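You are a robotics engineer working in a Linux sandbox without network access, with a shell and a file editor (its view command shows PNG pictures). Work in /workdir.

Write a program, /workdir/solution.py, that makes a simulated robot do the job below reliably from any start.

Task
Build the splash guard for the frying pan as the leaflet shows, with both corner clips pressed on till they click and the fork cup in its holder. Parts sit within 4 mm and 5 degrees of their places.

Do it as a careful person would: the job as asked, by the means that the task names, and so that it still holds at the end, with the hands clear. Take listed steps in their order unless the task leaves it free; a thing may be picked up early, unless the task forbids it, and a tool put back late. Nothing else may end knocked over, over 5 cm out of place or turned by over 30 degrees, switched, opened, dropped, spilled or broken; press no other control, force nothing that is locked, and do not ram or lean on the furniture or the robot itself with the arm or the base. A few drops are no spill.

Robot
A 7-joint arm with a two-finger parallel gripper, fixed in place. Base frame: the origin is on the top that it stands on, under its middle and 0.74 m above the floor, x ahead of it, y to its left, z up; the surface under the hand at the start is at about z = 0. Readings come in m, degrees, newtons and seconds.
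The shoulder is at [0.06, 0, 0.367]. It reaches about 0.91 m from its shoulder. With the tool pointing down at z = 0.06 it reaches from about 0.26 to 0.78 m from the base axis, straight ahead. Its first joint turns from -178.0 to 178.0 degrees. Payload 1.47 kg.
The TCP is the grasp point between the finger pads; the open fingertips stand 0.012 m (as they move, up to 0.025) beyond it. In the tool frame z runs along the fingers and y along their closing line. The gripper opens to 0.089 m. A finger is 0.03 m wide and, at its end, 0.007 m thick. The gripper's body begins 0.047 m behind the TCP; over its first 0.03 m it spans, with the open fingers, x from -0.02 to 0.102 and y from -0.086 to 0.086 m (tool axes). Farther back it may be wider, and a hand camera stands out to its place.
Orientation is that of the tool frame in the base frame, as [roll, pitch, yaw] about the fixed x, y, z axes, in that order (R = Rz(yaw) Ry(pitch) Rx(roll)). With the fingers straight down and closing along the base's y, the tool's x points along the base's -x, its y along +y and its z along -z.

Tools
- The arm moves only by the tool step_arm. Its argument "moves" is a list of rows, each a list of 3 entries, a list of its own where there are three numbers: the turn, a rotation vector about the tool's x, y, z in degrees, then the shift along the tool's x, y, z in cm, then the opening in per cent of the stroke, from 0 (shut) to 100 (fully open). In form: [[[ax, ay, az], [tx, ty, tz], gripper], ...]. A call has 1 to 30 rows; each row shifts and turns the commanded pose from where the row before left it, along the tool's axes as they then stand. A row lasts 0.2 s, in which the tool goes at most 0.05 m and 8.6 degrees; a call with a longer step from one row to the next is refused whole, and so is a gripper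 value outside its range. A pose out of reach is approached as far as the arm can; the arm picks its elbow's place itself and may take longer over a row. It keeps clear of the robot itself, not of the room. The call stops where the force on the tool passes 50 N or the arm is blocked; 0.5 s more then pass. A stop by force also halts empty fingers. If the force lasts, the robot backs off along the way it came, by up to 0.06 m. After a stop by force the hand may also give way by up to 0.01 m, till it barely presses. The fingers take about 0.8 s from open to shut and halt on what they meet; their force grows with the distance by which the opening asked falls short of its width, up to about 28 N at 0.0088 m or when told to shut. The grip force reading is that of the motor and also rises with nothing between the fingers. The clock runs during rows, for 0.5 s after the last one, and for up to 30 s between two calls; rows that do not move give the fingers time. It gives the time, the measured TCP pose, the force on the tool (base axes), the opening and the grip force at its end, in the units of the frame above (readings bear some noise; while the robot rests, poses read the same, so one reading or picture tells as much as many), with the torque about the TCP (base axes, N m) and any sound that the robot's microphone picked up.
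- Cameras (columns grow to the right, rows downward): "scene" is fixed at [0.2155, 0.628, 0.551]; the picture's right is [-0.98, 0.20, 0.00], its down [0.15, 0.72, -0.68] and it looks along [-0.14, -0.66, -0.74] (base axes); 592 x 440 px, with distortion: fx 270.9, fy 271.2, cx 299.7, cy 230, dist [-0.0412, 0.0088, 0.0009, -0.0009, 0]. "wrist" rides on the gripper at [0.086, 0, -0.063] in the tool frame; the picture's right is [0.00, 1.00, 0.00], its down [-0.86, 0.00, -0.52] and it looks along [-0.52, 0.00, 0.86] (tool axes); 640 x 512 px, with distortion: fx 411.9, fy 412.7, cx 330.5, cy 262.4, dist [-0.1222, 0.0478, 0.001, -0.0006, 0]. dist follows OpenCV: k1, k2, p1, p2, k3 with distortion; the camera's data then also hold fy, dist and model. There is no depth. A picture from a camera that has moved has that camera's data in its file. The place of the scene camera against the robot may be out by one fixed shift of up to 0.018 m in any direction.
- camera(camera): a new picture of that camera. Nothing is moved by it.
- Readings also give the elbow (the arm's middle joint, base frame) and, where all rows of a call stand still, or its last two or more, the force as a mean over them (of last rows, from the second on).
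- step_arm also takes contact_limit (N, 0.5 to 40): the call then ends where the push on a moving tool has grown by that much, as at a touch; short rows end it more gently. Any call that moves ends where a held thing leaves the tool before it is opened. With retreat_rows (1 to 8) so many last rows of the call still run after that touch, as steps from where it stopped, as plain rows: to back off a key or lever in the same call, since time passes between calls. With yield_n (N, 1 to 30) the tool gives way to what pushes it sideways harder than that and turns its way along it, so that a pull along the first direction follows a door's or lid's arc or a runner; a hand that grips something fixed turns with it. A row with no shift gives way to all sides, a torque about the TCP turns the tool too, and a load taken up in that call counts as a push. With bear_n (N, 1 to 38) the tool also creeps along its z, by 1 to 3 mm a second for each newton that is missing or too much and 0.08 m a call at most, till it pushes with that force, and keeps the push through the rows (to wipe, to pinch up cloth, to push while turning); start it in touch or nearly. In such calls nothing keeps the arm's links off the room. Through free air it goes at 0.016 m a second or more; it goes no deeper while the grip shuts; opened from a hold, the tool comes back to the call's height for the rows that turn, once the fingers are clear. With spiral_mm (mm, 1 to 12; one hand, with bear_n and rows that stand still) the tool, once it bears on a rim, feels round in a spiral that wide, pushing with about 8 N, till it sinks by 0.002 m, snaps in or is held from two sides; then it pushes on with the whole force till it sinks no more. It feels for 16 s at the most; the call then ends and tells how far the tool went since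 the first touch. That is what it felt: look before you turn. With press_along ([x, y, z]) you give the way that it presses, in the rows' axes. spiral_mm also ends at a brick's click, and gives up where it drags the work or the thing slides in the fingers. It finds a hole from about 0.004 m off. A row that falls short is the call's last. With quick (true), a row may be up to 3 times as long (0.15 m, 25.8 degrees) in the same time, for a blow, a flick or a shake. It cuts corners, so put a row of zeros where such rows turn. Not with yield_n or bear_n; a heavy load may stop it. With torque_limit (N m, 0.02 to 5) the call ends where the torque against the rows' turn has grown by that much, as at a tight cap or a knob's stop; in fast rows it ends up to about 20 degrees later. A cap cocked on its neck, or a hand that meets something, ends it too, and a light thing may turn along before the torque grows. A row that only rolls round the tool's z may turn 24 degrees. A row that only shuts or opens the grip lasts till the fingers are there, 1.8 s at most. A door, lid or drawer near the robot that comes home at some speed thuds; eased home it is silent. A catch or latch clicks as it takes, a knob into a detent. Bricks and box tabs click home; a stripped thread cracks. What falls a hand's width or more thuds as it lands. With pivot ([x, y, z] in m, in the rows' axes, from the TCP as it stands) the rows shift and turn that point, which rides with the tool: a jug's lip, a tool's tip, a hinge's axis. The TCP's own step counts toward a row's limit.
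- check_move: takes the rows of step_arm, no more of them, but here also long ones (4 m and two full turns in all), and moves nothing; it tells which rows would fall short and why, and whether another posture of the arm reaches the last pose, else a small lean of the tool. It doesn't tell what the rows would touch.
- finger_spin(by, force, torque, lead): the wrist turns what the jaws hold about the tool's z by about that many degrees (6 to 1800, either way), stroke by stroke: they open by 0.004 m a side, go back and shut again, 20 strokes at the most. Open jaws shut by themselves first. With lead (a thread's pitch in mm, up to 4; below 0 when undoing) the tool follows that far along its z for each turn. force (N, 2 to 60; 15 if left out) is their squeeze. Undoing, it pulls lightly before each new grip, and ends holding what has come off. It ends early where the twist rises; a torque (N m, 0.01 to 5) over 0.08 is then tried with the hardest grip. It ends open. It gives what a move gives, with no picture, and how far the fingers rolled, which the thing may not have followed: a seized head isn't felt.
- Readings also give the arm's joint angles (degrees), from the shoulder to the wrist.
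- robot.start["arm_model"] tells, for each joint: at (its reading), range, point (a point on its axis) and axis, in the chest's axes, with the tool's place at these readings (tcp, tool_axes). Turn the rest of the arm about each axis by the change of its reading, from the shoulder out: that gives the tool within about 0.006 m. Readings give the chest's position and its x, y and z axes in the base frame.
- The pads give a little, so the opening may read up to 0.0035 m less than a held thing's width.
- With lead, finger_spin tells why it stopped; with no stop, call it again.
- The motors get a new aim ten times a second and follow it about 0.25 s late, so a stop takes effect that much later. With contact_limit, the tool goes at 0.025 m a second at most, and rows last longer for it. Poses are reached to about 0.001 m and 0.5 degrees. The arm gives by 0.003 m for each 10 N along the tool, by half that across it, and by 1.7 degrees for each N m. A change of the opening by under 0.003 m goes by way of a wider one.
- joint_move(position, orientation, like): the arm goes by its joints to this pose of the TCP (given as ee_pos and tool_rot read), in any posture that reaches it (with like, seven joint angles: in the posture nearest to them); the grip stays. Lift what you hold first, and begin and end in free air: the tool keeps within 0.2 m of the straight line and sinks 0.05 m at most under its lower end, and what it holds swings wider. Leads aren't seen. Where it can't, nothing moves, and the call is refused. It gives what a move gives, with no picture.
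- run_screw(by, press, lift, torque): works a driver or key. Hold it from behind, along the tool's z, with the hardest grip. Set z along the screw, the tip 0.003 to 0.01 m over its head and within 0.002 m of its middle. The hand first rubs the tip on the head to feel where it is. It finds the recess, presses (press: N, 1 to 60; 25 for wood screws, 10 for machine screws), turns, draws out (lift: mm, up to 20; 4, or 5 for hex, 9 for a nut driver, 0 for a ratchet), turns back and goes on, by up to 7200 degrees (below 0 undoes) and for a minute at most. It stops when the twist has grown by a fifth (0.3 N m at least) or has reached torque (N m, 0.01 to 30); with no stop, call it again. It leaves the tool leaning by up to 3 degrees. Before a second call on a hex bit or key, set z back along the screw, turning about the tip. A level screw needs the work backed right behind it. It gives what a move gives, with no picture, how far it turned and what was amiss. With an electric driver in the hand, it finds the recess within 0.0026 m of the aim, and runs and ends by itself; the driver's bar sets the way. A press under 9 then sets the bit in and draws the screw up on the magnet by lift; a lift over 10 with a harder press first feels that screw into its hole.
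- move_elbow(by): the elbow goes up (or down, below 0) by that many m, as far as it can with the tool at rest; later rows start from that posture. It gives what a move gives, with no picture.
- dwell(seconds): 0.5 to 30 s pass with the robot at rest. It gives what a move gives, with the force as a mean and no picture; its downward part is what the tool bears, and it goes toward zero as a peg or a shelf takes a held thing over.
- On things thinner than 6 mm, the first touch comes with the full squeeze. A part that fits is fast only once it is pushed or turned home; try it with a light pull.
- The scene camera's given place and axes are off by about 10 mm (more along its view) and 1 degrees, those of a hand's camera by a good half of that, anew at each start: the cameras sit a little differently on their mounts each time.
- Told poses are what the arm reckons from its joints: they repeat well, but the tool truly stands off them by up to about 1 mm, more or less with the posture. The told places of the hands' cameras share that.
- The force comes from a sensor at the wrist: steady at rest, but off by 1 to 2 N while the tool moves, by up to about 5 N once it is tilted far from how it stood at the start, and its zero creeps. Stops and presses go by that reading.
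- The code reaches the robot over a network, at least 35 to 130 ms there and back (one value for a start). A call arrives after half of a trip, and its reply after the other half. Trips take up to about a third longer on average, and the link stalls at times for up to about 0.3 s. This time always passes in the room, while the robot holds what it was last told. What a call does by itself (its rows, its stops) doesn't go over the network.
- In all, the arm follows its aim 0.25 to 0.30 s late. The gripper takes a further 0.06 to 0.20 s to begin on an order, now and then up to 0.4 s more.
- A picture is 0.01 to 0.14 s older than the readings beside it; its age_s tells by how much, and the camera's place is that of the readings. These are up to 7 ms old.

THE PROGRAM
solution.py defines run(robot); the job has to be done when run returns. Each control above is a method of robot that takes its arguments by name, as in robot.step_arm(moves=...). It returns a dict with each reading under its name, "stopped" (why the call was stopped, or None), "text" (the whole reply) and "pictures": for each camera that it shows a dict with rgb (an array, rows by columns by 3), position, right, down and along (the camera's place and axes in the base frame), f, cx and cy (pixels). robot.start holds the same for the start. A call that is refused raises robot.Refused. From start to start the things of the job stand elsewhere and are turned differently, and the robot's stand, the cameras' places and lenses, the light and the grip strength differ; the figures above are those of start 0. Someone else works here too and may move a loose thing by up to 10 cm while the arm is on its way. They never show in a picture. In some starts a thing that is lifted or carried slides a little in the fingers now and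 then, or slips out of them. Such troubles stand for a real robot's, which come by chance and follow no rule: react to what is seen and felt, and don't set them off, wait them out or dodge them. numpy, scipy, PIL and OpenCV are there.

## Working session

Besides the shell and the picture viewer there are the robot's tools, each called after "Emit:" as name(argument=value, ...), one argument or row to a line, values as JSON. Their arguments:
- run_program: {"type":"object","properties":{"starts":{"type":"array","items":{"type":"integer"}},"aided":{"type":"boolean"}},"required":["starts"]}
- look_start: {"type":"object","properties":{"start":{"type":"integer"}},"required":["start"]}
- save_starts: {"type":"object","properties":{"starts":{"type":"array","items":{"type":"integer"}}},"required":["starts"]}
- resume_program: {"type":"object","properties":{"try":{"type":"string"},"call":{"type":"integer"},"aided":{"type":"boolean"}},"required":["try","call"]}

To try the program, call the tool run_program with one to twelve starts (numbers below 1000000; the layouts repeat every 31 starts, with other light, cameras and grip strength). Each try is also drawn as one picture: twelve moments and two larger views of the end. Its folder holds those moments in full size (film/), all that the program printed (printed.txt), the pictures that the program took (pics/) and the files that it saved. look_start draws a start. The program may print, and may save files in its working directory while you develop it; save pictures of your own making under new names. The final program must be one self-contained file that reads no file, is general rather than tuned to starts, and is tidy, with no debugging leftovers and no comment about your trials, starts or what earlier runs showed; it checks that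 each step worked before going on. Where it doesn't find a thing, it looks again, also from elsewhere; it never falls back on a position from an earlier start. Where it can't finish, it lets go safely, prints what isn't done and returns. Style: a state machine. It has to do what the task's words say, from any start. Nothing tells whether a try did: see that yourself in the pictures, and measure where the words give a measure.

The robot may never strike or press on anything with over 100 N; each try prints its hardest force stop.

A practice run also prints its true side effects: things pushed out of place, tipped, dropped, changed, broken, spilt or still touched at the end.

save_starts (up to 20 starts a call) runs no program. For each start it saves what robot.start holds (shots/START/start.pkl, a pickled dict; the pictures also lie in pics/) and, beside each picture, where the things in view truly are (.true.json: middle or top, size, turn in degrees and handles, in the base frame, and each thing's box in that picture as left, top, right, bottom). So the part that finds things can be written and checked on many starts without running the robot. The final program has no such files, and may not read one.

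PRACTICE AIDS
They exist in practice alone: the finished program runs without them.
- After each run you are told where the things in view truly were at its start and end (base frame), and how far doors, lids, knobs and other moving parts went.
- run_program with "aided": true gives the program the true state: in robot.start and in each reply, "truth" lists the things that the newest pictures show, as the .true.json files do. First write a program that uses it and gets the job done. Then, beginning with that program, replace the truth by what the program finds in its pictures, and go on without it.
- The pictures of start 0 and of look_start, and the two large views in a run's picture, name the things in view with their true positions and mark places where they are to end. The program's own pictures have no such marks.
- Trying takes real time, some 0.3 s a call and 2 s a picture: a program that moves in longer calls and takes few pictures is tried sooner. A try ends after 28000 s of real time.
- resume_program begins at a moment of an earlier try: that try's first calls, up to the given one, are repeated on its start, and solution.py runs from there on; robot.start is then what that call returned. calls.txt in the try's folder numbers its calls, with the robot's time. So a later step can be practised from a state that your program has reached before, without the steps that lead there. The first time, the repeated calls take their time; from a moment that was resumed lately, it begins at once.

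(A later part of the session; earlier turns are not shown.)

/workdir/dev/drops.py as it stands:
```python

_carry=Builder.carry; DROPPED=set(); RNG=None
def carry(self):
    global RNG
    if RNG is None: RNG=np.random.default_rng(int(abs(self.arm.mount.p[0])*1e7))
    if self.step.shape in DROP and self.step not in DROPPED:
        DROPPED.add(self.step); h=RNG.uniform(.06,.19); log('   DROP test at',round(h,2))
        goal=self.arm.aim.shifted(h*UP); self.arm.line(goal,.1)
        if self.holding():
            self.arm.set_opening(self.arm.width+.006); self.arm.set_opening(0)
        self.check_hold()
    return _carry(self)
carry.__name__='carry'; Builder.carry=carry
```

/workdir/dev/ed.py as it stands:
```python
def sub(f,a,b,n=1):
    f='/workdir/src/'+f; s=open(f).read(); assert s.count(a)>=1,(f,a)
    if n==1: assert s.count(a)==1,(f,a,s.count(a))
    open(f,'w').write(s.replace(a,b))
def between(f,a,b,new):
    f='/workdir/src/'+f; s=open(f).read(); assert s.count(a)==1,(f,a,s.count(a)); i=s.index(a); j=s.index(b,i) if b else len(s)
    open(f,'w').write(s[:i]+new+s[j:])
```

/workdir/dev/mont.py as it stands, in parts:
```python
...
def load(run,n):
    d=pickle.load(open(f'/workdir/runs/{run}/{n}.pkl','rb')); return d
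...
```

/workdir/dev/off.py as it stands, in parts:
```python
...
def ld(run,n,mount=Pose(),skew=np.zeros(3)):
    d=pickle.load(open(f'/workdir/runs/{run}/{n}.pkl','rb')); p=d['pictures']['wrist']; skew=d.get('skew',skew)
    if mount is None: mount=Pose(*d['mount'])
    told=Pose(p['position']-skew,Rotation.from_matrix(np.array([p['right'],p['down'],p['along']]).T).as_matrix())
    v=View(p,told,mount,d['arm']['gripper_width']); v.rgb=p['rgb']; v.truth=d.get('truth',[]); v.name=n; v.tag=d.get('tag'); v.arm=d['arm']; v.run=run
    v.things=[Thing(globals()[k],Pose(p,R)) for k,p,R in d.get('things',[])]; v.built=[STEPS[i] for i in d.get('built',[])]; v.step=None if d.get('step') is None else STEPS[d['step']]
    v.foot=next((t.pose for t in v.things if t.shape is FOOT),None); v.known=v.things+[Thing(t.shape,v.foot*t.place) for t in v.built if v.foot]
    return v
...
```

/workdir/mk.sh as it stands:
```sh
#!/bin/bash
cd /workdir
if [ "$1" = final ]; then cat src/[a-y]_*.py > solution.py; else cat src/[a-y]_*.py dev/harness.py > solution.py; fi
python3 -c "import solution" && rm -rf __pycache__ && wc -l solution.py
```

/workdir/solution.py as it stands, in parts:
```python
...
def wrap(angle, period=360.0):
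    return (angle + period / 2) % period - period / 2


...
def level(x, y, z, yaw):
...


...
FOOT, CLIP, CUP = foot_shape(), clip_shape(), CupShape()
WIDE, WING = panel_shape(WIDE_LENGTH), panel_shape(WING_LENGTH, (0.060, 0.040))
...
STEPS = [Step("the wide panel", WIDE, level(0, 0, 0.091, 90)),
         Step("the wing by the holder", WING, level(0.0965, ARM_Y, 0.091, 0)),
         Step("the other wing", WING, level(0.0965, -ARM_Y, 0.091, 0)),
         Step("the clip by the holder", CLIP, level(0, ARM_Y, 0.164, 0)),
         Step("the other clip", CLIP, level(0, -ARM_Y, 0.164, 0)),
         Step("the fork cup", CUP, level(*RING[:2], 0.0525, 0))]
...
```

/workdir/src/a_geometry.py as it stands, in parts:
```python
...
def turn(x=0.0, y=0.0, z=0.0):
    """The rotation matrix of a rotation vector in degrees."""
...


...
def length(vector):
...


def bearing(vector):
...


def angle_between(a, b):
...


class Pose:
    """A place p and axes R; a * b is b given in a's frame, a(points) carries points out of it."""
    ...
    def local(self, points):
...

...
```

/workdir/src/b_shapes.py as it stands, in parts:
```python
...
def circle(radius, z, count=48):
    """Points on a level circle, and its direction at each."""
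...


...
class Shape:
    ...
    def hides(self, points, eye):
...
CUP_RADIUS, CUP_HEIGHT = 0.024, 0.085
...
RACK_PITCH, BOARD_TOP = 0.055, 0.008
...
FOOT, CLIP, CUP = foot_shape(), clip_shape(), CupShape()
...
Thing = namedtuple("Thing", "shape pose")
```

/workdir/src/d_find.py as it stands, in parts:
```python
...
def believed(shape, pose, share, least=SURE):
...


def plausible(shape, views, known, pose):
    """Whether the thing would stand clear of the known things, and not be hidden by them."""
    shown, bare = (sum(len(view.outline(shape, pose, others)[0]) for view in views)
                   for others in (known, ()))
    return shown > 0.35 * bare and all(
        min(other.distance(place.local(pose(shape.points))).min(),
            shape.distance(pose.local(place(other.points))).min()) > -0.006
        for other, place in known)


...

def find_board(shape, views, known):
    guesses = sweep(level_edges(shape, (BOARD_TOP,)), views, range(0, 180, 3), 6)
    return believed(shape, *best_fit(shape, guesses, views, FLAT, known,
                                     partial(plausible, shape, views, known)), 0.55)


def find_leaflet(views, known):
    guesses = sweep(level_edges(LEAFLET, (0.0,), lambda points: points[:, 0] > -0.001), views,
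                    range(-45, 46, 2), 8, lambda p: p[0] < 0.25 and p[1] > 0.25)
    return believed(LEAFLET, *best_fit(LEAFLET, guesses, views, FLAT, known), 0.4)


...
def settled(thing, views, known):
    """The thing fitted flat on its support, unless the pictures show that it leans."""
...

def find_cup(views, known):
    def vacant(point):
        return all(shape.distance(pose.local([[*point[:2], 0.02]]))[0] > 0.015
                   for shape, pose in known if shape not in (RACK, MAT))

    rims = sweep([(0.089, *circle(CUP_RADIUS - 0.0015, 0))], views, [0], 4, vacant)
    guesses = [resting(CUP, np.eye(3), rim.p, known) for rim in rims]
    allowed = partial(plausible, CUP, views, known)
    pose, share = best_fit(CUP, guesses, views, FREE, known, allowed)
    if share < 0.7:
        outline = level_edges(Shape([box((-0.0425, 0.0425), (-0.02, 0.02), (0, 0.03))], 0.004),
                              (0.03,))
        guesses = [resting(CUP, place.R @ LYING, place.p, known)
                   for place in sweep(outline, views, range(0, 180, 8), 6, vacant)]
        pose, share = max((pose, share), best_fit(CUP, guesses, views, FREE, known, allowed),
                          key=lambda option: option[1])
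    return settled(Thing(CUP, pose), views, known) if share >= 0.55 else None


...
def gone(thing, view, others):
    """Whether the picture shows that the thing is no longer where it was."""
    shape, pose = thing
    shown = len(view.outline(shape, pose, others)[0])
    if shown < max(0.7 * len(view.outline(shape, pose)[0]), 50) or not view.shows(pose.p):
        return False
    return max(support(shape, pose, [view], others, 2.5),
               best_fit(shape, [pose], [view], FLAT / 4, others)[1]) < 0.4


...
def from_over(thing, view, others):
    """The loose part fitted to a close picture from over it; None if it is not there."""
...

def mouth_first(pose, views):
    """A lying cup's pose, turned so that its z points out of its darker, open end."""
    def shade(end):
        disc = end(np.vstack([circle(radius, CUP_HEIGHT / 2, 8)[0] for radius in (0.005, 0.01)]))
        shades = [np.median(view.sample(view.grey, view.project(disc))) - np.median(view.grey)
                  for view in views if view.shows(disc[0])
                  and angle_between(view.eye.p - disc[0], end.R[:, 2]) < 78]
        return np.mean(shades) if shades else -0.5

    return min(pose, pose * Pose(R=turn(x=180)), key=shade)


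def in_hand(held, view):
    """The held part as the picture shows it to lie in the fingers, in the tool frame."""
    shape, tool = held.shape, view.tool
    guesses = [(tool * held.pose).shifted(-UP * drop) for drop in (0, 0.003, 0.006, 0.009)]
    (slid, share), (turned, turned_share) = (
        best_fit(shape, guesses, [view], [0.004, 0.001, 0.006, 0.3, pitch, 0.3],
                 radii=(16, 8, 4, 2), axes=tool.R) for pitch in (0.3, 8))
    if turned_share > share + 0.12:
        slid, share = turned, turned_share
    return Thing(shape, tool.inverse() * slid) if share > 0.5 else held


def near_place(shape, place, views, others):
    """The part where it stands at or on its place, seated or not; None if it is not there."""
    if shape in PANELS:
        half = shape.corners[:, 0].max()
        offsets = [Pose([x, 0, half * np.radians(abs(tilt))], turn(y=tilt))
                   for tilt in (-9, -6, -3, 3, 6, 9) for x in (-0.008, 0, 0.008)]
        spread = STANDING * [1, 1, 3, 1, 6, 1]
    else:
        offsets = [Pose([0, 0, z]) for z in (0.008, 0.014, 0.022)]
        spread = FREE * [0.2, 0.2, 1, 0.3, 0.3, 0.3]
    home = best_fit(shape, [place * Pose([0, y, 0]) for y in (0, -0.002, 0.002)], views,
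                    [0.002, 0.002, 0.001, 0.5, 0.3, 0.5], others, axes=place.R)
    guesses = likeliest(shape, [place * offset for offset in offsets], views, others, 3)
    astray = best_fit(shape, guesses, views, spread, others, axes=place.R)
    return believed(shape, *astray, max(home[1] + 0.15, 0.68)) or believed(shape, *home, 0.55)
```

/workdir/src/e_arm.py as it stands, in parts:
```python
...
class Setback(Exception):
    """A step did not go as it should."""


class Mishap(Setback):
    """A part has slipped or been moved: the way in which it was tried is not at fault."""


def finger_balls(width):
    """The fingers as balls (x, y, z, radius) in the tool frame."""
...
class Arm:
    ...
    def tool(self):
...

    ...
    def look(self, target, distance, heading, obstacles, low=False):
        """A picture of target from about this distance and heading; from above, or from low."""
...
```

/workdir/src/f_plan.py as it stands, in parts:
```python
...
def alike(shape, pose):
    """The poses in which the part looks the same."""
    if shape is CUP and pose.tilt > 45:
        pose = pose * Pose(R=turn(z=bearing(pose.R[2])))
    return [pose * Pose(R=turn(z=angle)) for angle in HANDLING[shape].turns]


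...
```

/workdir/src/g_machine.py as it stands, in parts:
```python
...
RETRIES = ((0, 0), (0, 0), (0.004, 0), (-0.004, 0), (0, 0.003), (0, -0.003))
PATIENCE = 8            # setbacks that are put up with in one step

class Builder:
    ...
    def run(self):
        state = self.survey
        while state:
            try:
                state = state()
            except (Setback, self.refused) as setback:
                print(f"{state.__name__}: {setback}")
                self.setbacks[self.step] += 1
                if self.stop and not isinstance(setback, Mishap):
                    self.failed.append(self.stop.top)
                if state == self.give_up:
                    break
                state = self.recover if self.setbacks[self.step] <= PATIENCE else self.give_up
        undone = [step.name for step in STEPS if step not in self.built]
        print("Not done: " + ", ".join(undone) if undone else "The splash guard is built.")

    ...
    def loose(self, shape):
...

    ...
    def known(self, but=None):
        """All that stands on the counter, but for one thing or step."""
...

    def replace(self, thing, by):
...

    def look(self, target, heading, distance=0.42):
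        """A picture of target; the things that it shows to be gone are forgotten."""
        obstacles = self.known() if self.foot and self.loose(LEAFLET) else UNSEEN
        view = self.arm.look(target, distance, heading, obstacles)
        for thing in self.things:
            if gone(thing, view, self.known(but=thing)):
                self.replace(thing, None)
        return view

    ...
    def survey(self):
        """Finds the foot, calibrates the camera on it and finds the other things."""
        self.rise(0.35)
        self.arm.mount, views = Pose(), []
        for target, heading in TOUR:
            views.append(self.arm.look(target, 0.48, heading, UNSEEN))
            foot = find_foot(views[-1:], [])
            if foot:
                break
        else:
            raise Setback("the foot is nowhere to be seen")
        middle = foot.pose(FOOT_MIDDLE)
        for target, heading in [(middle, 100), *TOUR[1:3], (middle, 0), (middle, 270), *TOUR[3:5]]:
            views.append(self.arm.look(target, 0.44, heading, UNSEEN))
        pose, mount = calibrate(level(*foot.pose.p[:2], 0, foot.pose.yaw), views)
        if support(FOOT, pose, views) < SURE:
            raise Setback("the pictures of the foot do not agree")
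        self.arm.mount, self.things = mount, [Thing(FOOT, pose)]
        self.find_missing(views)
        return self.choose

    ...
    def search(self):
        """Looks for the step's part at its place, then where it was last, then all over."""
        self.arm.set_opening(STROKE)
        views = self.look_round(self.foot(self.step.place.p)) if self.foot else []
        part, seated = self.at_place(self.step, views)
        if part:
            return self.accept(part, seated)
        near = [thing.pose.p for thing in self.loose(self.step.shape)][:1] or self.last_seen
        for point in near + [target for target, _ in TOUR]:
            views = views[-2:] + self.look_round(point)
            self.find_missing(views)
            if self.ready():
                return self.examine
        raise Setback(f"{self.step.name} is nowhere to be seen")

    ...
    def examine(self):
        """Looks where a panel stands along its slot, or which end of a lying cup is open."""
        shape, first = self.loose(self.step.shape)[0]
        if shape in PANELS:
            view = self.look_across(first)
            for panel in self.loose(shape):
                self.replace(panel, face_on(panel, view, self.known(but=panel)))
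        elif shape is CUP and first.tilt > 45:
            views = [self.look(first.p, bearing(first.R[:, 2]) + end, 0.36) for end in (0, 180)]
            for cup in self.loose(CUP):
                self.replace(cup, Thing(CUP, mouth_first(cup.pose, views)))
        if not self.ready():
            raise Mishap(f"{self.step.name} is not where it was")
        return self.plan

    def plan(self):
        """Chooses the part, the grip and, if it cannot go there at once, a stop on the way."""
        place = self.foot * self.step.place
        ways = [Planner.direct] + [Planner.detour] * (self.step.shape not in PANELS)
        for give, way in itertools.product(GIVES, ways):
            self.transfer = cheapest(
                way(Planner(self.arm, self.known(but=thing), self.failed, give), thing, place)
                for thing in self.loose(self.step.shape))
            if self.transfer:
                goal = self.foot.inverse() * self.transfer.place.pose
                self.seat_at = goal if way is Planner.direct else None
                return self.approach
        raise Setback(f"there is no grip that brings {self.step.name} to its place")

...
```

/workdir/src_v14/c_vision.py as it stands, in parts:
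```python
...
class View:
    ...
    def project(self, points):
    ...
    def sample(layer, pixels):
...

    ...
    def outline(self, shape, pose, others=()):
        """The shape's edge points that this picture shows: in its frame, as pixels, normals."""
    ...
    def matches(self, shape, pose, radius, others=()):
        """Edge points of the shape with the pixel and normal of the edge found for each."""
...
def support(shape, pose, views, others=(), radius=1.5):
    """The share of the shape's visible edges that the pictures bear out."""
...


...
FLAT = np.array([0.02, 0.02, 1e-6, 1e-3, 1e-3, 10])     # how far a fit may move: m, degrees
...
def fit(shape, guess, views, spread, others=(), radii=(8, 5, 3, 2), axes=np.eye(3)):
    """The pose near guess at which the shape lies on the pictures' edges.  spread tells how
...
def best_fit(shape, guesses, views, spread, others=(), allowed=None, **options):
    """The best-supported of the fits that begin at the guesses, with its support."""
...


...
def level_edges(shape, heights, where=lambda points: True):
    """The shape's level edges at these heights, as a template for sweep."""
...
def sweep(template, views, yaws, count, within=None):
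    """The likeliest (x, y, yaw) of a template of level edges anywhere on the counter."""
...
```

```bash
cd /workdir && grep -l "tilt 0/180" runs/01*/log.txt; python3 - <<'EOF'
exec(open('/workdir/dev/ed.py').read())
between('d_find.py','def find_board(','def find_leaflet(','''def find_board(shape, views, known):
    """Of the fits that are believed, the one that the most edges bear out."""
    guesses = sweep(level_edges(shape, (BOARD_TOP,)), views, range(0, 180, 3), 6)
    poses = [fit(shape, guess, views, FLAT, known) for guess in guesses]
    boards = [Thing(shape, pose) for pose in poses if plausible(shape, views, known, pose)
              and support(shape, pose, views, known) >= 0.55]
    return max(boards, default=None, key=lambda board: sum(
        len(view.matches(*board, 1.5, known)[0]) for view in views))


''')
between('d_find.py','def mouth_first(','def in_hand(','')
sub('d_find.py','def find_cup(views, known):','''def mouth_first(cup, views, others):
    """The cup, turned so that its z points out of the open end: the one whose inside is
    uneven and darker than its rim.  The closed end is one even mirror."""
    def hollowness(end):
        rim = end(circle(CUP_RADIUS, CUP_HEIGHT / 2, 8)[0])
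        scores = []
        for view in views:
            hidden = any(shape.hides(pose.local(rim), pose.local(view.eye.p)).any()
                         for shape, pose in others)
            aslant = angle_between(view.eye.p - rim.mean(0), end.R[:, 2])
            if aslant < 73 and not hidden and all(map(view.shows, rim)):
                pose = fit(CUP, end, [view], FLAT / 4, others, (5, 3, 2))
                rings = [pose(circle(radius, CUP_HEIGHT / 2, 24)[0])
                         for radius in (0.0222, 0.017, 0.014, 0.01, 0.005)]
                shades = view.sample(view.grey, view.project(np.array(rings)))
                darkest, dark, light = np.percentile(shades[1:], (10, 25, 90))
                scores.append(np.median(shades[0]) - dark + (light - darkest) / 2)
        return np.mean(scores) if scores else 0.8 if lies(end) else 0.3

    return cup and Thing(CUP, max(cup.pose, cup.pose * Pose(R=turn(x=180)), key=hollowness))


def find_cup(views, known):''')
sub('d_find.py','''    return settled(Thing(CUP, pose), views, known) if share >= 0.55 else None
''','''    cup = believed(CUP, pose, share, 0.55)
    return cup and mouth_first(settled(cup, views, known), views, known)
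''')
sub('d_find.py','''def plausible(''','''def lies(pose):
    return 45 < pose.tilt < 135


def plausible(''')
sub('d_find.py','''    return believed(shape, *astray, max(home[1] + 0.15, 0.68)) or believed(shape, *home, 0.55)
''','''    part = believed(shape, *astray, max(home[1] + 0.15, 0.68)) or believed(shape, *home, 0.55)
    return mouth_first(part, views, others) if shape is CUP else part
''')
sub('d_find.py','''    return max(support(shape, pose, [view], others, 2.5),
               best_fit(shape, [pose], [view], FLAT / 4, others)[1]) < 0.4
''','''    millimetre = max(0.001 * view.focal[0] / length(view.eye.p - pose.p), 1.0)      # in pixels
    fitted = fit(shape, pose, [view], FLAT / 4, others, np.array([7, 4, 2.5, 1.5]) * millimetre)
    return max(support(shape, pose, [view], others, 2.5),
               support(shape, fitted, [view], others, 1 + millimetre / 2)) < 0.4
''')
sub('f_plan.py','if shape is CUP and pose.tilt > 45:','if shape is CUP and lies(pose):')
sub('g_machine.py','''        elif shape is CUP and first.tilt > 45:
            views = [self.look(first.p, bearing(first.R[:, 2]) + end, 0.36) for end in (0, 180)]
            for cup in self.loose(CUP):
                self.replace(cup, Thing(CUP, mouth_first(cup.pose, views)))
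''','''        elif shape is CUP and lies(first):
            ends = first([[0, 0, -CUP_HEIGHT / 2], [0, 0, CUP_HEIGHT / 2]])
            views = [self.look(end, bearing(end - first.p), 0.32, low=True) for end in ends]
            for cup in self.loose(CUP):
                self.replace(cup, mouth_first(cup, views, self.known(but=cup)))
''')
sub('g_machine.py','def look(self, target, heading, distance=0.42):','def look(self, target, heading, distance=0.42, low=False):')
sub('g_machine.py','view = self.arm.look(target, distance, heading, obstacles)','view = self.arm.look(target, distance, heading, obstacles, low)')
sub('e_arm.py','''    """A step did not go as it should."""
''','''    """A step did not go as it should."""
    weight = 1


class DeadEnd(Setback):
    """All that could be tried has been; more of the same is not likely to help."""
    weight = 3
''')
sub('g_machine.py','''                self.setbacks[self.step] += 1
                if self.stop and''','''                self.setbacks[self.step] += getattr(setback, "weight", 1)
                if self.stop and''')
sub('g_machine.py','raise Setback(f"{self.step.name} is nowhere to be seen")','raise DeadEnd(f"{self.step.name} is nowhere to be seen")')
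sub('g_machine.py','raise Setback(f"there is no grip','raise DeadEnd(f"there is no grip')
sub('g_machine.py','raise Setback("the foot is nowhere','raise DeadEnd("the foot is nowhere')
sub('g_machine.py','PATIENCE = 8            # setbacks that are put up with in one step','PATIENCE = 12           # the weight of the setbacks that are put up with in one step')
EOF
./mk.sh; cat > dev/t14.py <<'EOF'
exec(open('/workdir/dev/off.py').read())
# the 'gone' test on close views before shutting the fingers, against the truth
R=[]
for run in sorted(glob.glob('/workdir/runs/01[3-9]_*')):
    run=run.split('/')[-1]; prev=None
    for f in sorted(glob.glob(f'/workdir/runs/{run}/v*.pkl'),key=lambda f:int(f.split('/v')[-1][:-4])):
        d=pickle.load(open(f,'rb'))
        if d['tag']=='grip' and prev and d['step']>2:
            v=ld(run,f.split('/')[-1][:-4],None); p=ld(run,prev.split('/')[-1][:-4],None)
            t=min((t for t in p.things if t.shape is v.step.shape),key=lambda t:length(t.pose.p-v.tool.p)); others=[k for k in p.known if k is not t]
            t=from_over(t,p,others) or t
            T=[u for u in v.truth if u['name'] in('corner clip','fork cup')]; e=min([length(u['centre']-t.pose.p) for u in T],default=1)
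            g=gone(t,v,others); R.append((g,e>.01))
            if g or e>.01: print(run,v.name,v.step.name,round(t.pose.tilt),'gone',g,'err %.3f'%e,len(v.outline(*t,others)[0]))
        prev=f
print(Counter(R))
EOF
(OMP_NUM_THREADS=1 python3 dev/t14.py > /tmp/a.txt 2>&1 & OMP_NUM_THREADS=1 timeout 560 python3 dev/t9.py runs/016_* runs/013_start6 runs/013_start7 runs/017_start45 runs/017_start58 runs/015_* > /tmp/b.txt 2>&1; wait); cat /tmp/a.txt /tmp/b.txt
```

```text
runs/016_start40/log.txt
runs/016_start42/log.txt
runs/016_start57/log.txt
1629 solution.py
013_start1 v29 the fork cup 0 gone True err 0.098 148
013_start8 v37 the other clip 13 gone True err 0.082 145
014_start25 v25 the other clip 0 gone True err 0.070 144
016_start38 v37 the other clip 0 gone True err 0.053 145
016_start57 v93 the fork cup 90 gone True err 0.003 92
Counter({(np.False_, np.False_): 135, (np.True_, np.True_): 4, (np.True_, np.False_): 1})
016_start32 10 foot 1/0.81 leaflet 3/0.69 panel 1/0.87 clip 2/0.94 panel 2/0.87 wing 2/0.87 wing 2/0.89 cup 2/0.95 clip 2/0.85 clip 1/0.81 17s
016_start34 10 foot 0/0.83 leaflet 1/0.75 panel 1/0.85 clip 0/0.96 wing 1/0.90 wing 1/0.88 panel 1/0.91 cup 1/0.94 clip 0/0.76 clip 1/0.75 17s
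016_start36 10 foot 1/0.84 leaflet 5/0.89 panel 1/0.90 clip 1/0.96 panel 1/0.91 wing 1/0.82 wing 1/0.85 cup 2/0.95 clip 1/0.77 clip 1/0.74 17s
016_start38 10 foot 1/0.75 leaflet 4/0.73 panel 0/0.89 clip 1/0.94 panel 0/0.88 wing 1/0.85 wing 1/0.82 cup 1/0.84 clip 2/0.64 clip 1/0.65 15s
016_start40 10 foot 1/0.81 leaflet 3/0.62 panel 0/0.92 clip 0/0.96 panel 1/0.88 wing 1/0.87 wing 1/0.84 cup 1/0.85 clip 0/0.72 clip 1/0.69 15s
016_start42 10 foot 1/0.72 leaflet 4/0.65 panel 1/0.84 clip 1/0.95 wing 1/0.87 panel 1/0.87 wing 2/0.84 cup 1/0.92 clip 1/0.66 clip 2/0.60 15s
016_start44 10 foot 0/0.85 leaflet 10/0.85 panel 1/0.85 clip 1/0.95 wing 1/0.91 panel 1/0.92 wing 2/0.86 cup 2/0.98 clip 0/0.80 clip 0/0.77 16s
016_start57 10 foot 2/0.81 leaflet 2/0.65 panel 2/0.86 clip 2/0.93 wing 1/0.95 panel 2/0.95 wing 2/0.90 cup 2/0.91 clip 2/0.78 clip 3/0.77 14s
013_start6 10 foot 1/0.78 leaflet 1/0.73 panel 1/0.82 clip 1/0.94 panel 1/0.89 wing 1/0.86 wing 1/0.83 cup 1/0.89 clip 1/0.75 clip 2/0.77 15s
013_start7 10 foot 1/0.73 leaflet 2/0.63 panel 1/0.82 clip 1/0.92 panel 3/0.89 wing 2/0.80 wing 2/0.74 cup 1/0.84 clip 0/0.65 clip 1/0.63 16s
017_start45 10 foot 1/0.78 leaflet 3/0.81 panel 1/0.82 clip 0/0.96 panel 1/0.87 wing 1/0.79 wing 1/0.79 cup 0/0.76 t90:90 clip 0/0.69 clip 1/0.75 16s
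017_start58 10 foot 2/0.79 leaflet 5/0.64 panel 2/0.79 clip 2/0.92 wing 1/0.85 wing 1/0.85 panel 1/0.83 cup 2/0.76 t90:90 clip 2/0.68 clip 3/0.61 16s
015_start21 10 foot 0/0.85 leaflet 2/0.69 panel 1/0.91 clip 1/0.96 panel 2/0.89 wing 1/0.89 wing 2/0.86 cup 1/0.93 clip 1/0.77 clip 1/0.78 15s
015_start22 10 foot 1/0.77 leaflet 4/0.67 panel 0/0.82 clip 0/0.93 wing 1/0.89 panel 0/0.90 wing 1/0.83 cup 2/0.83 clip 0/0.69 clip 1/0.74 16s
015_start25 10 foot 1/0.85 leaflet 1/0.76 panel 1/0.91 clip 1/0.94 wing 1/0.91 panel 2/0.91 wing 2/0.86 cup 1/0.95 clip 1/0.77 clip 1/0.83 15s
015_start26 10 foot 2/0.85 leaflet 3/0.72 panel 1/0.94 clip 2/0.98 panel 2/0.90 wing 1/0.84 wing 1/0.88 cup 3/0.95 clip 2/0.81 clip 1/0.76 15s
015_start4 10 foot 0/0.84 leaflet 4/0.71 panel 1/0.91 clip 1/0.97 panel 1/0.97 wing 1/0.91 wing 1/0.91 cup 1/0.94 clip 1/0.79 clip 0/0.72 15s
015_start6 10 foot 1/0.79 leaflet 3/0.72 panel 1/0.82 clip 1/0.93 panel 1/0.91 wing 1/0.89 wing 0/0.85 cup 1/0.92 clip 2/0.73 clip 1/0.78 15s
015_start7 10 foot 0/0.73 leaflet 1/0.68 panel 1/0.83 clip 1/0.92 panel 2/0.89 wing 2/0.75 wing 2/0.77 cup 1/0.83 clip 0/0.66 clip 1/0.64 16s
```

```bash
cd /workdir && cat > dev/sc.py <<'EOF'
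exec(open('/workdir/dev/off.py').read())
# true end state of aided runs: worst offset of each part from its place (mm), tilt (deg)
NM={WIDE:'wide guard panel',WING:'guard wing',CLIP:'corner clip',CUP:'fork cup'}
for d in sorted(glob.glob('/workdir/runs/%s_start*'%sys.argv[1])):
    fs=sorted(glob.glob(d+'/v*.pkl'),key=lambda f:int(f.split('/v')[-1][:-4]))[-3:]
    T=[t for f in fs for t in pickle.load(open(f,'rb'))['truth']]
    F=[t for t in T if 'foot' in t['name']]
    if not F: print(d[14:],'no foot'); continue
    foot=level(*F[-1]['centre'][:2],0,F[-1]['yaw']-90)*Pose([-.0925,-.0277,0]); out=[]; ok=True
    for s in STEPS:
        p=(foot*s.place); c=[t for t in T if t['name']==NM[s.shape]]
        if not c: out.append('-'); ok=False; continue
        t=min(c,key=lambda t:length(t['centre']-p.p)); e=length(t['centre']-p.p)*1000
        dy=0 if s.shape is CUP else wrap(t['yaw']-p.yaw-(180 if s.shape is WING else 0),{WIDE:180,WING:360,CLIP:90}[s.shape])
        out.append('%.0f/%d'%(e,max(t['tilt'],abs(dy)))); ok&=e<4 and max(t['tilt'],abs(dy))<5
    print(d[14:],'OK ' if ok else 'BAD',' '.join(out))
EOF
python3 dev/sc.py '01[2-6]' | paste - - ; ./mk.sh && (echo "DROP=(CUP,)"; cat dev/drops.py) >> solution.py
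```

```text
012_start0 OK  2/0 1/0 1/0 2/0 2/0 2/0	012_start14 OK  1/0 1/0 1/0 1/0 1/0 1/0
012_start2 OK  1/1 0/0 2/0 1/0 2/0 1/0	012_start20 OK  2/1 1/0 1/0 3/1 3/1 2/0
012_start27 OK  1/0 1/0 2/0 1/0 1/0 2/0	012_start3 OK  1/0 1/0 1/0 1/1 2/1 1/0
013_start1 OK  1/0 2/0 1/0 2/1 1/0 1/0	013_start10 OK  1/0 1/0 1/0 1/0 1/0 1/0
013_start11 OK  1/0 1/0 1/0 2/0 0/0 1/0	013_start12 OK  1/0 1/0 1/0 2/0 1/0 2/0
013_start13 OK  1/0 1/0 2/0 2/0 2/0 1/0	013_start15 OK  2/0 0/1 3/0 1/0 3/1 1/0
013_start16 OK  1/0 1/0 0/0 1/0 2/0 1/0	013_start4 BAD 2/0 1/0 90/54 290/15 408/15 186/0
013_start6 BAD 400/83 156/173 422/173 271/30 208/30 565/0	013_start7 BAD 379/81 376/9 111/9 304/40 347/5 252/0
013_start8 OK  3/0 2/0 0/0 2/0 2/0 1/0	013_start9 OK  1/0 2/0 1/0 2/0 1/0 2/0
014_start17 OK  1/1 2/0 2/0 2/1 0/0 2/0	014_start18 OK  1/0 1/0 2/0 0/1 2/0 1/0
014_start19 OK  1/0 1/0 1/0 1/1 1/0 1/0	014_start21 BAD 2/0 1/0 1/0 2/0 272/0 381/0
014_start22 no foot	014_start23 OK  1/0 1/0 2/0 1/0 2/0 1/0
014_start24 OK  1/0 1/0 0/0 1/0 1/0 1/0	014_start25 BAD 22/7 2/0 1/1 31/7 4/12 443/0
014_start26 BAD 1/0 223/78 252/78 212/27 228/27 247/0	014_start28 OK  1/0 1/0 2/0 0/0 1/0 1/0
014_start29 OK  1/0 1/0 2/0 1/0 1/0 1/0	014_start30 OK  2/0 1/0 1/0 2/0 2/1 1/0
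015_start21 OK  2/0 1/0 1/0 2/0 2/0 2/0	015_start22 OK  1/0 1/0 3/0 0/0 2/1 2/0
015_start25 OK  2/0 1/0 0/0 2/0 2/0 2/0	015_start26 BAD 1/0 1/0 2/0 13/34 2/0 187/90
015_start4 OK  1/0 2/0 1/0 2/0 1/0 2/0	015_start6 OK  1/0 1/0 1/0 1/0 1/0 1/0
015_start7 OK  1/0 1/0 1/0 2/0 1/0 2/0	016_start32 BAD 1/0 1/0 1/0 2/1 272/1 162/0
016_start34 BAD 356/89 369/2 100/2 180/30 383/30 187/0	016_start36 OK  0/0 2/0 0/0 1/0 0/0 2/0
016_start38 BAD 1/0 2/0 1/0 1/1 2/0 353/90	016_start40 BAD 1/0 1/0 0/0 2/0 0/0 1/180
016_start42 BAD 2/0 1/0 1/0 2/0 2/0 1/180	016_start44 BAD 1/0 1/0 1/0 1/0 2/0 878/90
016_start57 BAD 1/0 2/0 1/0 1/0 1/0 1/180	
1629 solution.py
```

Emit:
run_program(
  starts=[34,57,40,42,45,58,47,49],
  aided=true,
)

```text
start 34: the program ran to its end; ended at 370 s after 191 calls; force stops 0; side effects: none; picture: runs/018_start34/film.png
truly, at the start (base frame, m): splash guard foot middle [0.264, 0.189, 0.033], turned 92.0 degrees; wide guard panel middle [0.274, -0.183, 0.083], turned 3.0 degrees; guard wing middle [0.271, -0.128, 0.083], turned -177.0 degrees; guard wing middle [0.269, -0.073, 0.083], turned -177.0 degrees; fork cup middle [0.427, 0.48, 0.043], turned 38.0 degrees; corner clip middle [0.105, 0.367, 0.012], turned -148.0 degrees; corner clip middle [0.412, 0.373, 0.012], turned 107.0 degrees; slotted panel board middle [0.271, -0.131, 0.019], turned 93.0 degrees; teal clip board middle [0.27, 0.458, 0.004], turned 90.0 degrees
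truly, at the end (base frame, m): splash guard foot middle [0.264, 0.189, 0.033], turned 92.0 degrees; wide guard panel middle [0.173, 0.158, 0.091], turned 93.0 degrees; guard wing middle [0.264, 0.296, 0.091], turned -178.0 degrees; guard wing middle [0.276, 0.027, 0.091], turned -178.0 degrees; fork cup middle [0.301, 0.342, 0.053], turned 4.0 degrees; corner clip middle [0.179, 0.023, 0.164], turned 92.0 degrees; corner clip middle [0.167, 0.293, 0.164], turned 93.0 degrees
carry: the fork cup has slipped out of the fingers
The splash guard is built.

start 57: the program ran to its end; ended at 752 s after 345 calls; force stops 0; side effects: none; picture: runs/018_start57/film.png
truly, at the start (base frame, m): splash guard foot middle [0.386, 0.216, 0.033], turned 3.0 degrees; wide guard panel middle [0.378, -0.085, 0.083], turned -9.0 degrees; guard wing middle [0.386, -0.03, 0.083], turned 171.0 degrees; guard wing middle [0.395, 0.024, 0.083], turned 171.0 degrees; fork cup middle [0.516, 0.427, 0.043], turned 169.0 degrees; corner clip middle [0.362, 0.392, 0.012], turned 156.0 degrees; corner clip middle [0.385, 0.674, 0.012], turned 171.0 degrees; splash guard leaflet middle [0.022, 0.5, 0.133], turned 105.0 degrees
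truly, at the end (base frame, m): splash guard foot middle [0.386, 0.216, 0.033], turned 3.0 degrees; wide guard panel middle [0.356, 0.307, 0.106], turned 4.0 degrees; guard wing middle [0.223, 0.202, 0.091], turned 93.0 degrees; guard wing middle [0.492, 0.217, 0.091], turned 93.0 degrees; fork cup middle [0.539, 0.183, 0.053], turned 75.0 degrees; corner clip middle [0.483, 0.314, 0.193], turned -176.0 degrees; corner clip middle [0.215, 0.297, 0.164], turned 94.0 degrees; slotted panel board middle [0.386, -0.033, 0.019], turned 81.0 degrees
carry: the fork cup has slipped out of the fingers
examine: the fork cup is not where it was
approach: the fork cup is not where it was
approach: the fork cup is not where it was
approach: the fork cup is not where it was
Not done: the wide panel, the clip by the holder, the other clip

start 40: the program ran to its end; ended at 484 s after 234 calls; force stops 0; side effects: none; picture: runs/018_start40/film.png
truly, at the start (base frame, m): splash guard foot middle [0.338, 0.283, 0.033], turned 88.0 degrees; wide guard panel middle [0.32, -0.076, 0.083], turned 6.0 degrees; guard wing middle [0.314, -0.021, 0.083], turned -174.0 degrees; guard wing middle [0.309, 0.034, 0.083], turned -174.0 degrees; fork cup middle [0.334, 0.535, 0.051], turned 10.0 degrees; corner clip middle [0.48, 0.505, 0.012], turned -34.0 degrees; corner clip middle [0.169, 0.497, 0.012], turned 36.0 degrees; slotted panel board middle [0.315, -0.023, 0.019], turned 96.0 degrees; teal clip board middle [0.32, 0.558, 0.004], turned 90.0 degrees
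truly, at the end (base frame, m): splash guard foot middle [0.338, 0.283, 0.033], turned 88.0 degrees; wide guard panel middle [0.245, 0.26, 0.091], turned 88.0 degrees; guard wing middle [0.337, 0.12, 0.091], turned 178.0 degrees; guard wing middle [0.348, 0.39, 0.091], turned 178.0 degrees; fork cup middle [0.387, 0.431, 0.053], turned -91.0 degrees; corner clip middle [0.24, 0.125, 0.164], turned -2.0 degrees; corner clip middle [0.251, 0.395, 0.164], turned -2.0 degrees
carry: the fork cup has slipped out of the fingers
The splash guard is built.

start 42: the program ran to its end; ended at 374 s after 191 calls; force stops 0; side effects: none; picture: runs/018_start42/film.png
truly, at the start (base frame, m): splash guard foot middle [0.355, 0.229, 0.033], turned -1.0 degrees; wide guard panel middle [0.355, -0.105, 0.083], turned -12.0 degrees; guard wing middle [0.366, -0.051, 0.083], turned 168.0 degrees; guard wing middle [0.377, 0.003, 0.083], turned 168.0 degrees; fork cup middle [0.436, 0.628, 0.043], turned 127.0 degrees; corner clip middle [0.394, 0.451, 0.02], turned 73.0 degrees; corner clip middle [0.518, 0.44, 0.012], turned -104.0 degrees; splash guard leaflet middle [0.017, 0.484, 0.133], turned 89.0 degrees; teal clip board middle [0.345, 0.492, 0.004], turned 80.0 degrees
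truly, at the end (base frame, m): splash guard foot middle [0.355, 0.229, 0.033], turned -1.0 degrees; wide guard panel middle [0.331, 0.322, 0.091], turned -1.0 degrees; guard wing middle [0.193, 0.229, 0.091], turned 89.0 degrees; guard wing middle [0.463, 0.223, 0.091], turned 89.0 degrees; fork cup middle [0.506, 0.184, 0.053], turned -175.0 degrees; corner clip middle [0.466, 0.318, 0.164], turned 88.0 degrees; corner clip middle [0.196, 0.325, 0.164], turned -91.0 degrees
carry: the fork cup has slipped out of the fingers
The splash guard is built.

start 45: the program ran to its end; ended at 475 s after 235 calls; force stops 0; side effects: none; picture: runs/018_start45/film.png
truly, at the start (base frame, m): splash guard foot middle [0.31, 0.227, 0.033], turned -104.0 degrees; wide guard panel middle [0.329, -0.139, 0.083], turned 2.0 degrees; guard wing middle [0.327, -0.084, 0.083], turned -178.0 degrees; guard wing middle [0.325, -0.029, 0.083], turned -178.0 degrees; fork cup middle [0.161, 0.548, 0.024], turned -90.0 degrees; corner clip middle [0.375, 0.476, 0.02], turned 83.0 degrees; corner clip middle [0.471, 0.564, 0.012], turned -28.0 degrees; slotted panel board middle [0.327, -0.086, 0.019], turned 92.0 degrees; teal clip board middle [0.32, 0.508, 0.004], turned 90.0 degrees
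truly, at the end (base frame, m): splash guard foot middle [0.31, 0.227, 0.033], turned -104.0 degrees; wide guard panel middle [0.406, 0.231, 0.091], turned 76.0 degrees; guard wing middle [0.347, 0.385, 0.091], turned -14.0 degrees; guard wing middle [0.281, 0.124, 0.091], turned -14.0 degrees; fork cup middle [0.232, 0.09, 0.053], turned 140.0 degrees; corner clip middle [0.373, 0.1, 0.164], turned 76.0 degrees; corner clip middle [0.439, 0.362, 0.164], turned -14.0 degrees
carry: the fork cup has slipped out of the fingers
The splash guard is built.

start 58: the program ran to its end; ended at 703 s after 396 calls; force stops 0; side effects: sg back is still touched; picture: runs/018_start58/film.png
truly, at the start (base frame, m): splash guard foot middle [0.364, 0.169, 0.033], turned 85.0 degrees; wide guard panel middle [0.378, -0.181, 0.083], turned 3.0 degrees; guard wing middle [0.375, -0.126, 0.083], turned -177.0 degrees; guard wing middle [0.373, -0.071, 0.083], turned -177.0 degrees; fork cup middle [0.22, 0.5, 0.024], turned 87.0 degrees; corner clip middle [0.529, 0.231, 0.012], turned 37.0 degrees; corner clip middle [0.423, 0.563, 0.012], turned 43.0 degrees; slotted panel board middle [0.375, -0.129, 0.019], turned 93.0 degrees
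truly, at the end (base frame, m): splash guard foot middle [0.328, -0.076, 0.033], turned 29.0 degrees; wide guard panel middle [0.261, -0.009, 0.092], turned 29.0 degrees; guard wing middle [0.189, -0.159, 0.091], turned 119.0 degrees; guard wing middle [0.425, -0.029, 0.091], turned 119.0 degrees; fork cup middle [0.115, 0.501, 0.047], turned 100.0 degrees; corner clip middle [0.144, -0.076, 0.165], turned -60.0 degrees; corner clip middle [0.379, 0.056, 0.164], turned 29.0 degrees; slotted panel board middle [0.311, -0.33, 0.019], turned 97.0 degrees
carry: the fork cup has slipped out of the fingers
examine: there is no free way for the arm
examine: the fork cup is not where it was
examine: there is no free way for the arm
examine: the fork cup is not where it was
examine: there is no free way for the arm
examine: the fork cup is not where it was
examine: there is no free way for the arm
examine: the fork cup is not where it was
search: the fork cup is nowhere to be seen
Not done: the fork cup

start 47: the program ran to its end; ended at 490 s after 254 calls; force stops 0; side effects: none; picture: runs/018_start47/film.png
truly, at the start (base frame, m): splash guard foot middle [0.36, 0.176, 0.033], turned 96.0 degrees; wide guard panel middle [0.348, -0.187, 0.083], turned -4.0 degrees; guard wing middle [0.352, -0.132, 0.083], turned 176.0 degrees; guard wing middle [0.356, -0.077, 0.083], turned 176.0 degrees; fork cup middle [0.309, 0.438, 0.051], turned 160.0 degrees; corner clip middle [0.428, 0.422, 0.02], turned 86.0 degrees; corner clip middle [0.415, 0.571, 0.012], turned 112.0 degrees; slotted panel board middle [0.352, -0.135, 0.019], turned 86.0 degrees; teal clip board middle [0.372, 0.451, 0.004], turned 93.0 degrees
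truly, at the end (base frame, m): splash guard foot middle [0.36, 0.176, 0.033], turned 96.0 degrees; wide guard panel middle [0.271, 0.14, 0.091], turned 96.0 degrees; guard wing middle [0.381, 0.015, 0.091], turned -174.0 degrees; guard wing middle [0.354, 0.283, 0.091], turned -174.0 degrees; fork cup middle [0.388, 0.33, 0.053], turned 1.0 degrees; corner clip middle [0.257, 0.274, 0.164], turned 96.0 degrees; corner clip middle [0.285, 0.006, 0.164], turned 96.0 degrees
carry: the wing by the holder has slipped out of the fingers
carry: the fork cup has slipped out of the fingers
The splash guard is built.

start 49: the program ran to its end; ended at 522 s after 261 calls; force stops 0; side effects: none; picture: runs/018_start49/film.png
truly, at the start (base frame, m): splash guard foot middle [0.392, 0.17, 0.033], turned 93.0 degrees; wide guard panel middle [0.361, -0.191, 0.083], turned -3.0 degrees; guard wing middle [0.364, -0.136, 0.083], turned 177.0 degrees; guard wing middle [0.367, -0.081, 0.083], turned 177.0 degrees; fork cup middle [0.29, 0.602, 0.043], turned 130.0 degrees; corner clip middle [0.501, 0.535, 0.012], turned 99.0 degrees; corner clip middle [0.373, 0.614, 0.012], turned 125.0 degrees; splash guard leaflet middle [0.009, 0.439, 0.133], turned 108.0 degrees; teal clip board middle [0.366, 0.454, 0.004], turned 91.0 degrees
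truly, at the end (base frame, m): splash guard foot middle [0.392, 0.17, 0.033], turned 93.0 degrees; wide guard panel middle [0.301, 0.137, 0.091], turned 93.0 degrees; guard wing middle [0.406, 0.007, 0.091], turned -177.0 degrees; guard wing middle [0.391, 0.277, 0.091], turned -177.0 degrees; fork cup middle [0.426, 0.323, 0.053], turned 164.0 degrees; corner clip middle [0.294, 0.271, 0.164], turned 3.0 degrees; corner clip middle [0.309, 0.002, 0.164], turned 3.0 degrees
seat: the wing by the holder does not go into its place
carry: the fork cup has slipped out of the fingers
carry: the held thing left the tool; the commanded pose is now the measured one
The splash guard is built.
```

```bash
cd /workdir && python3 dev/sc.py 018; sed -n '/examine.*fork cup/,$p' runs/018_start58/log.txt | cut -c1-170 | head -42; cat > /tmp/q.py <<'EOF'
import pickle,glob,sys
for run in sys.argv[1:]:
  last=None
  for f in sorted(glob.glob(f'/workdir/runs/{run}/v*.pkl'),key=lambda f:int(f.split('/v')[-1][:-4])):
    d=pickle.load(open(f,'rb')); F=[(t['centre']) for t in d['truth'] if 'wide' in t['name']]
    if d['step'] in (5,None) and len(d['built'])>4: print(f[-7:-4],d['tag'],d['arm']['clock'],d['arm']['ee_pos'],d['arm']['joint angles'],F)
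EOF
python3 /tmp/q.py 018_start58 | head -24
```

```text
018_start34 OK  0/1 0/0 2/0 1/1 2/0 1/0
018_start40 OK  2/0 2/0 1/0 2/0 1/0 2/0
018_start42 OK  2/0 1/0 1/0 3/1 2/0 1/0
018_start45 OK  1/0 1/0 2/0 1/0 1/0 1/0
018_start47 OK  1/0 1/0 0/0 1/0 1/0 2/0
018_start49 OK  1/0 1/0 2/0 1/0 1/0 1/0
018_start57 BAD 15/6 1/1 2/1 29/6 5/6 2/0
018_start58 BAD 2/1 2/0 1/0 2/1 4/1 653/137
 257.5 examine  v28 the fork cup
 269.0 plan     v30 the fork cup
   from [0.221 0.502 0.024] tilt 90 to [0.419 0.319 0.052] lean 30 60 cost 137 
 269.0 approach v30 the fork cup
   over v30 [ 0.4  3.  -0.1] 0.56 true-est[-1.3 -5.2 0.1] tilt 90/90
 280.3 grip     v31 the fork cup
   width 0.0473 held [ 0.068 -0.     0.286]
   DROP test at 0.19
 293.9 recover  v32 the fork cup
 296.6 search   v32 the fork cup
   at_place the fork cup none
   find fork cup ('fork cup', array([-0.057,  0.859,  0.024]), 90, 0.83, 'true-est[172.4 -357.6 23.0] tilt 90/137')
 316.3 examine  v36 the fork cup
   !! Setback there is no free way for the arm [0.1603, 0.555, 0.3076] 0.0888
 316.3 recover  v36 the fork cup
 316.3 search   v36 the fork cup
   at_place the fork cup none
   GONE v38 fork cup [-0.057  0.859  0.024] true-est[172.4 -357.6 23.0] tilt 90/137
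   find fork cup None
   find fork cup ('fork cup', array([ 0.128, -0.008,  0.024]), 90, 0.68, 'true-est[-13.0 508.5 23.0] tilt 90/137')
 345.9 examine  v42 the fork cup
   GONE v42 fork cup [ 0.128 -0.008  0.024] true-est[-13.0 508.5 23.0] tilt 90/137
   GONE v43 splash guard leaflet [ 0.1    0.445 -0.   ] 
   !! Mishap the fork cup is not where it was [0.1284, -0.1394, 0.1668] 0.0888
 360.7 recover  v44 the fork cup
 360.7 search   v44 the fork cup
   at_place the fork cup none
   find splash guard leaflet ('splash guard leaflet', array([0.098, 0.437, 0.   ]), 0, 0.63, 'true-est[-93.8 8.1 133.0] tilt 0/0')
   find fork cup ('fork cup', array([-0.082,  0.859,  0.024]), 90, 0.91, 'true-est[197.5 -357.5 23.0] tilt 90/137')
 381.4 examine  v48 the fork cup
   !! Setback there is no free way for the arm [0.1595, 0.5542, 0.3074] 0.0888
 381.4 recover  v48 the fork cup
 381.4 search   v48 the fork cup
   at_place the fork cup none
   GONE v50 fork cup [-0.082  0.859  0.024] true-est[197.5 -357.5 23.0] tilt 90/137
   find fork cup None
   find fork cup ('fork cup', array([ 0.128, -0.008,  0.024]), 90, 0.68, 'true-est[-13.1 508.5 23.0] tilt 90/137')
 409.1 examine  v54 the fork cup
   GONE v54 fork cup [ 0.128 -0.008  0.024] true-est[-13.1 508.5 23.0] tilt 90/137
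   GONE v55 splash guard leaflet [0.098 0.437 0.   ] 
   !! Mishap the fork cup is not where it was [0.1283, -0.139, 0.1665] 0.0888
 423.2 recover  v56 the fork cup
v28 examine 263.8 [0.1181, 0.5066, 0.1944] [90.5, 18.7, -0.2, 117.1, -26.9, 48.4, -67.9] [[0.27, 0.15, 0.091]]
v29 examine 269.0 [0.3246, 0.4971, 0.195] [53.9, 34.0, 2.1, 91.7, 17.4, 66.0, 49.9] [[0.27, 0.15, 0.091]]
v30 approach 280.3 [0.1957, 0.5028, 0.1217] [88.4, 29.5, -4.8, 116.5, -44.3, 41.6, 123.0] [[0.27, 0.15, 0.091]]
v31 grip 285.8 [0.1967, 0.5055, 0.0365] [91.0, 42.3, -8.8, 112.7, -48.6, 33.0, 129.1] [[0.27, 0.15, 0.091]]
v32 search 302.0 [0.4856, 0.2973, 0.3477] [40.9, 4.4, -2.8, 110.0, -9.2, 60.3, 60.8] [[0.27, 0.15, 0.091]]
v33 search 307.3 [0.4056, 0.388, 0.348] [37.9, 4.5, 7.4, 109.9, 8.8, 60.2, -60.1] [[0.27, 0.15, 0.091]]
v34 search 311.9 [0.2768, 0.521, 0.3078] [71.5, 14.8, -1.2, 103.2, -9.7, 56.8, 61.8] [[0.27, 0.15, 0.091]]
v35 search 316.3 [0.1603, 0.555, 0.3076] [71.6, 14.9, 5.8, 103.3, 8.2, 56.6, -60.6] [[0.27, 0.15, 0.091]]
v36 search 322.9 [0.4862, 0.2964, 0.3482] [44.9, 4.5, -7.0, 109.8, -9.0, 60.5, 60.4] [[0.27, 0.15, 0.091]]
v37 search 327.4 [0.4054, 0.3875, 0.3482] [41.6, 4.5, 3.7, 109.7, 8.9, 60.6, -60.2] [[0.27, 0.15, 0.091]]
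v38 search 331.6 [-0.0618, 0.7469, 0.3065] [104.0, 35.3, -6.5, 90.8, -27.3, 11.0, 37.0] [[0.27, 0.15, 0.091]]
v39 search 335.8 [0.0188, 0.7766, 0.3063] [83.9, 45.3, 4.9, 69.1, 44.5, 41.0, -74.5] [[0.27, 0.15, 0.091]]
v40 search 341.4 [0.3973, 0.2406, 0.3257] [38.3, -14.6, 1.0, 134.1, -9.6, 55.0, 60.5] [[0.27, 0.15, 0.091]]
v41 search 345.9 [0.313, 0.3277, 0.3257] [49.6, -14.7, -1.1, 134.3, 9.9, 54.9, -60.6] [[0.27, 0.15, 0.091]]
v42 examine 349.8 [0.1275, 0.1238, 0.1664] [72.4, -22.8, 1.2, 168.7, -8.7, 63.5, -10.6] [[0.27, 0.15, 0.091]]
v43 examine 360.7 [0.1284, -0.1394, 0.1668] [-74.1, -19.6, 0.0, 166.0, 8.6, 62.7, 9.8] [[0.27, 0.15, 0.091]]
v44 search 367.6 [0.4857, 0.2965, 0.3478] [36.8, 4.4, 1.4, 109.9, -9.9, 60.5, 61.1] [[0.27, 0.15, 0.091]]
v45 search 372.3 [0.4051, 0.3875, 0.348] [34.3, 4.5, 11.2, 110.0, 8.4, 60.3, -60.0] [[0.27, 0.15, 0.091]]
v46 search 376.9 [0.2762, 0.5195, 0.3076] [69.5, 14.7, 1.0, 103.3, -10.2, 57.1, 61.9] [[0.27, 0.15, 0.091]]
v47 search 381.4 [0.1595, 0.5542, 0.3074] [72.4, 14.7, 5.0, 103.4, 8.3, 56.7, -60.4] [[0.27, 0.15, 0.091]]
v48 search 388.6 [0.486, 0.2959, 0.3476] [47.1, 4.4, -9.4, 110.1, -8.6, 60.2, 60.1] [[0.27, 0.15, 0.091]]
v49 search 393.9 [0.4054, 0.3875, 0.3479] [43.8, 4.3, 1.3, 110.1, 9.4, 60.1, -60.6] [[0.27, 0.15, 0.091]]
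v50 search 397.0 [-0.0114, 0.7718, 0.3066] [86.5, 42.7, 6.2, 74.1, 43.1, 34.4, -69.8] [[0.27, 0.15, 0.091]]
v51 search 399.2 [-0.0036, 0.7787, 0.3065] [84.1, 46.3, 7.3, 67.6, 41.5, 40.8, -72.8] [[0.27, 0.15, 0.091]]
```

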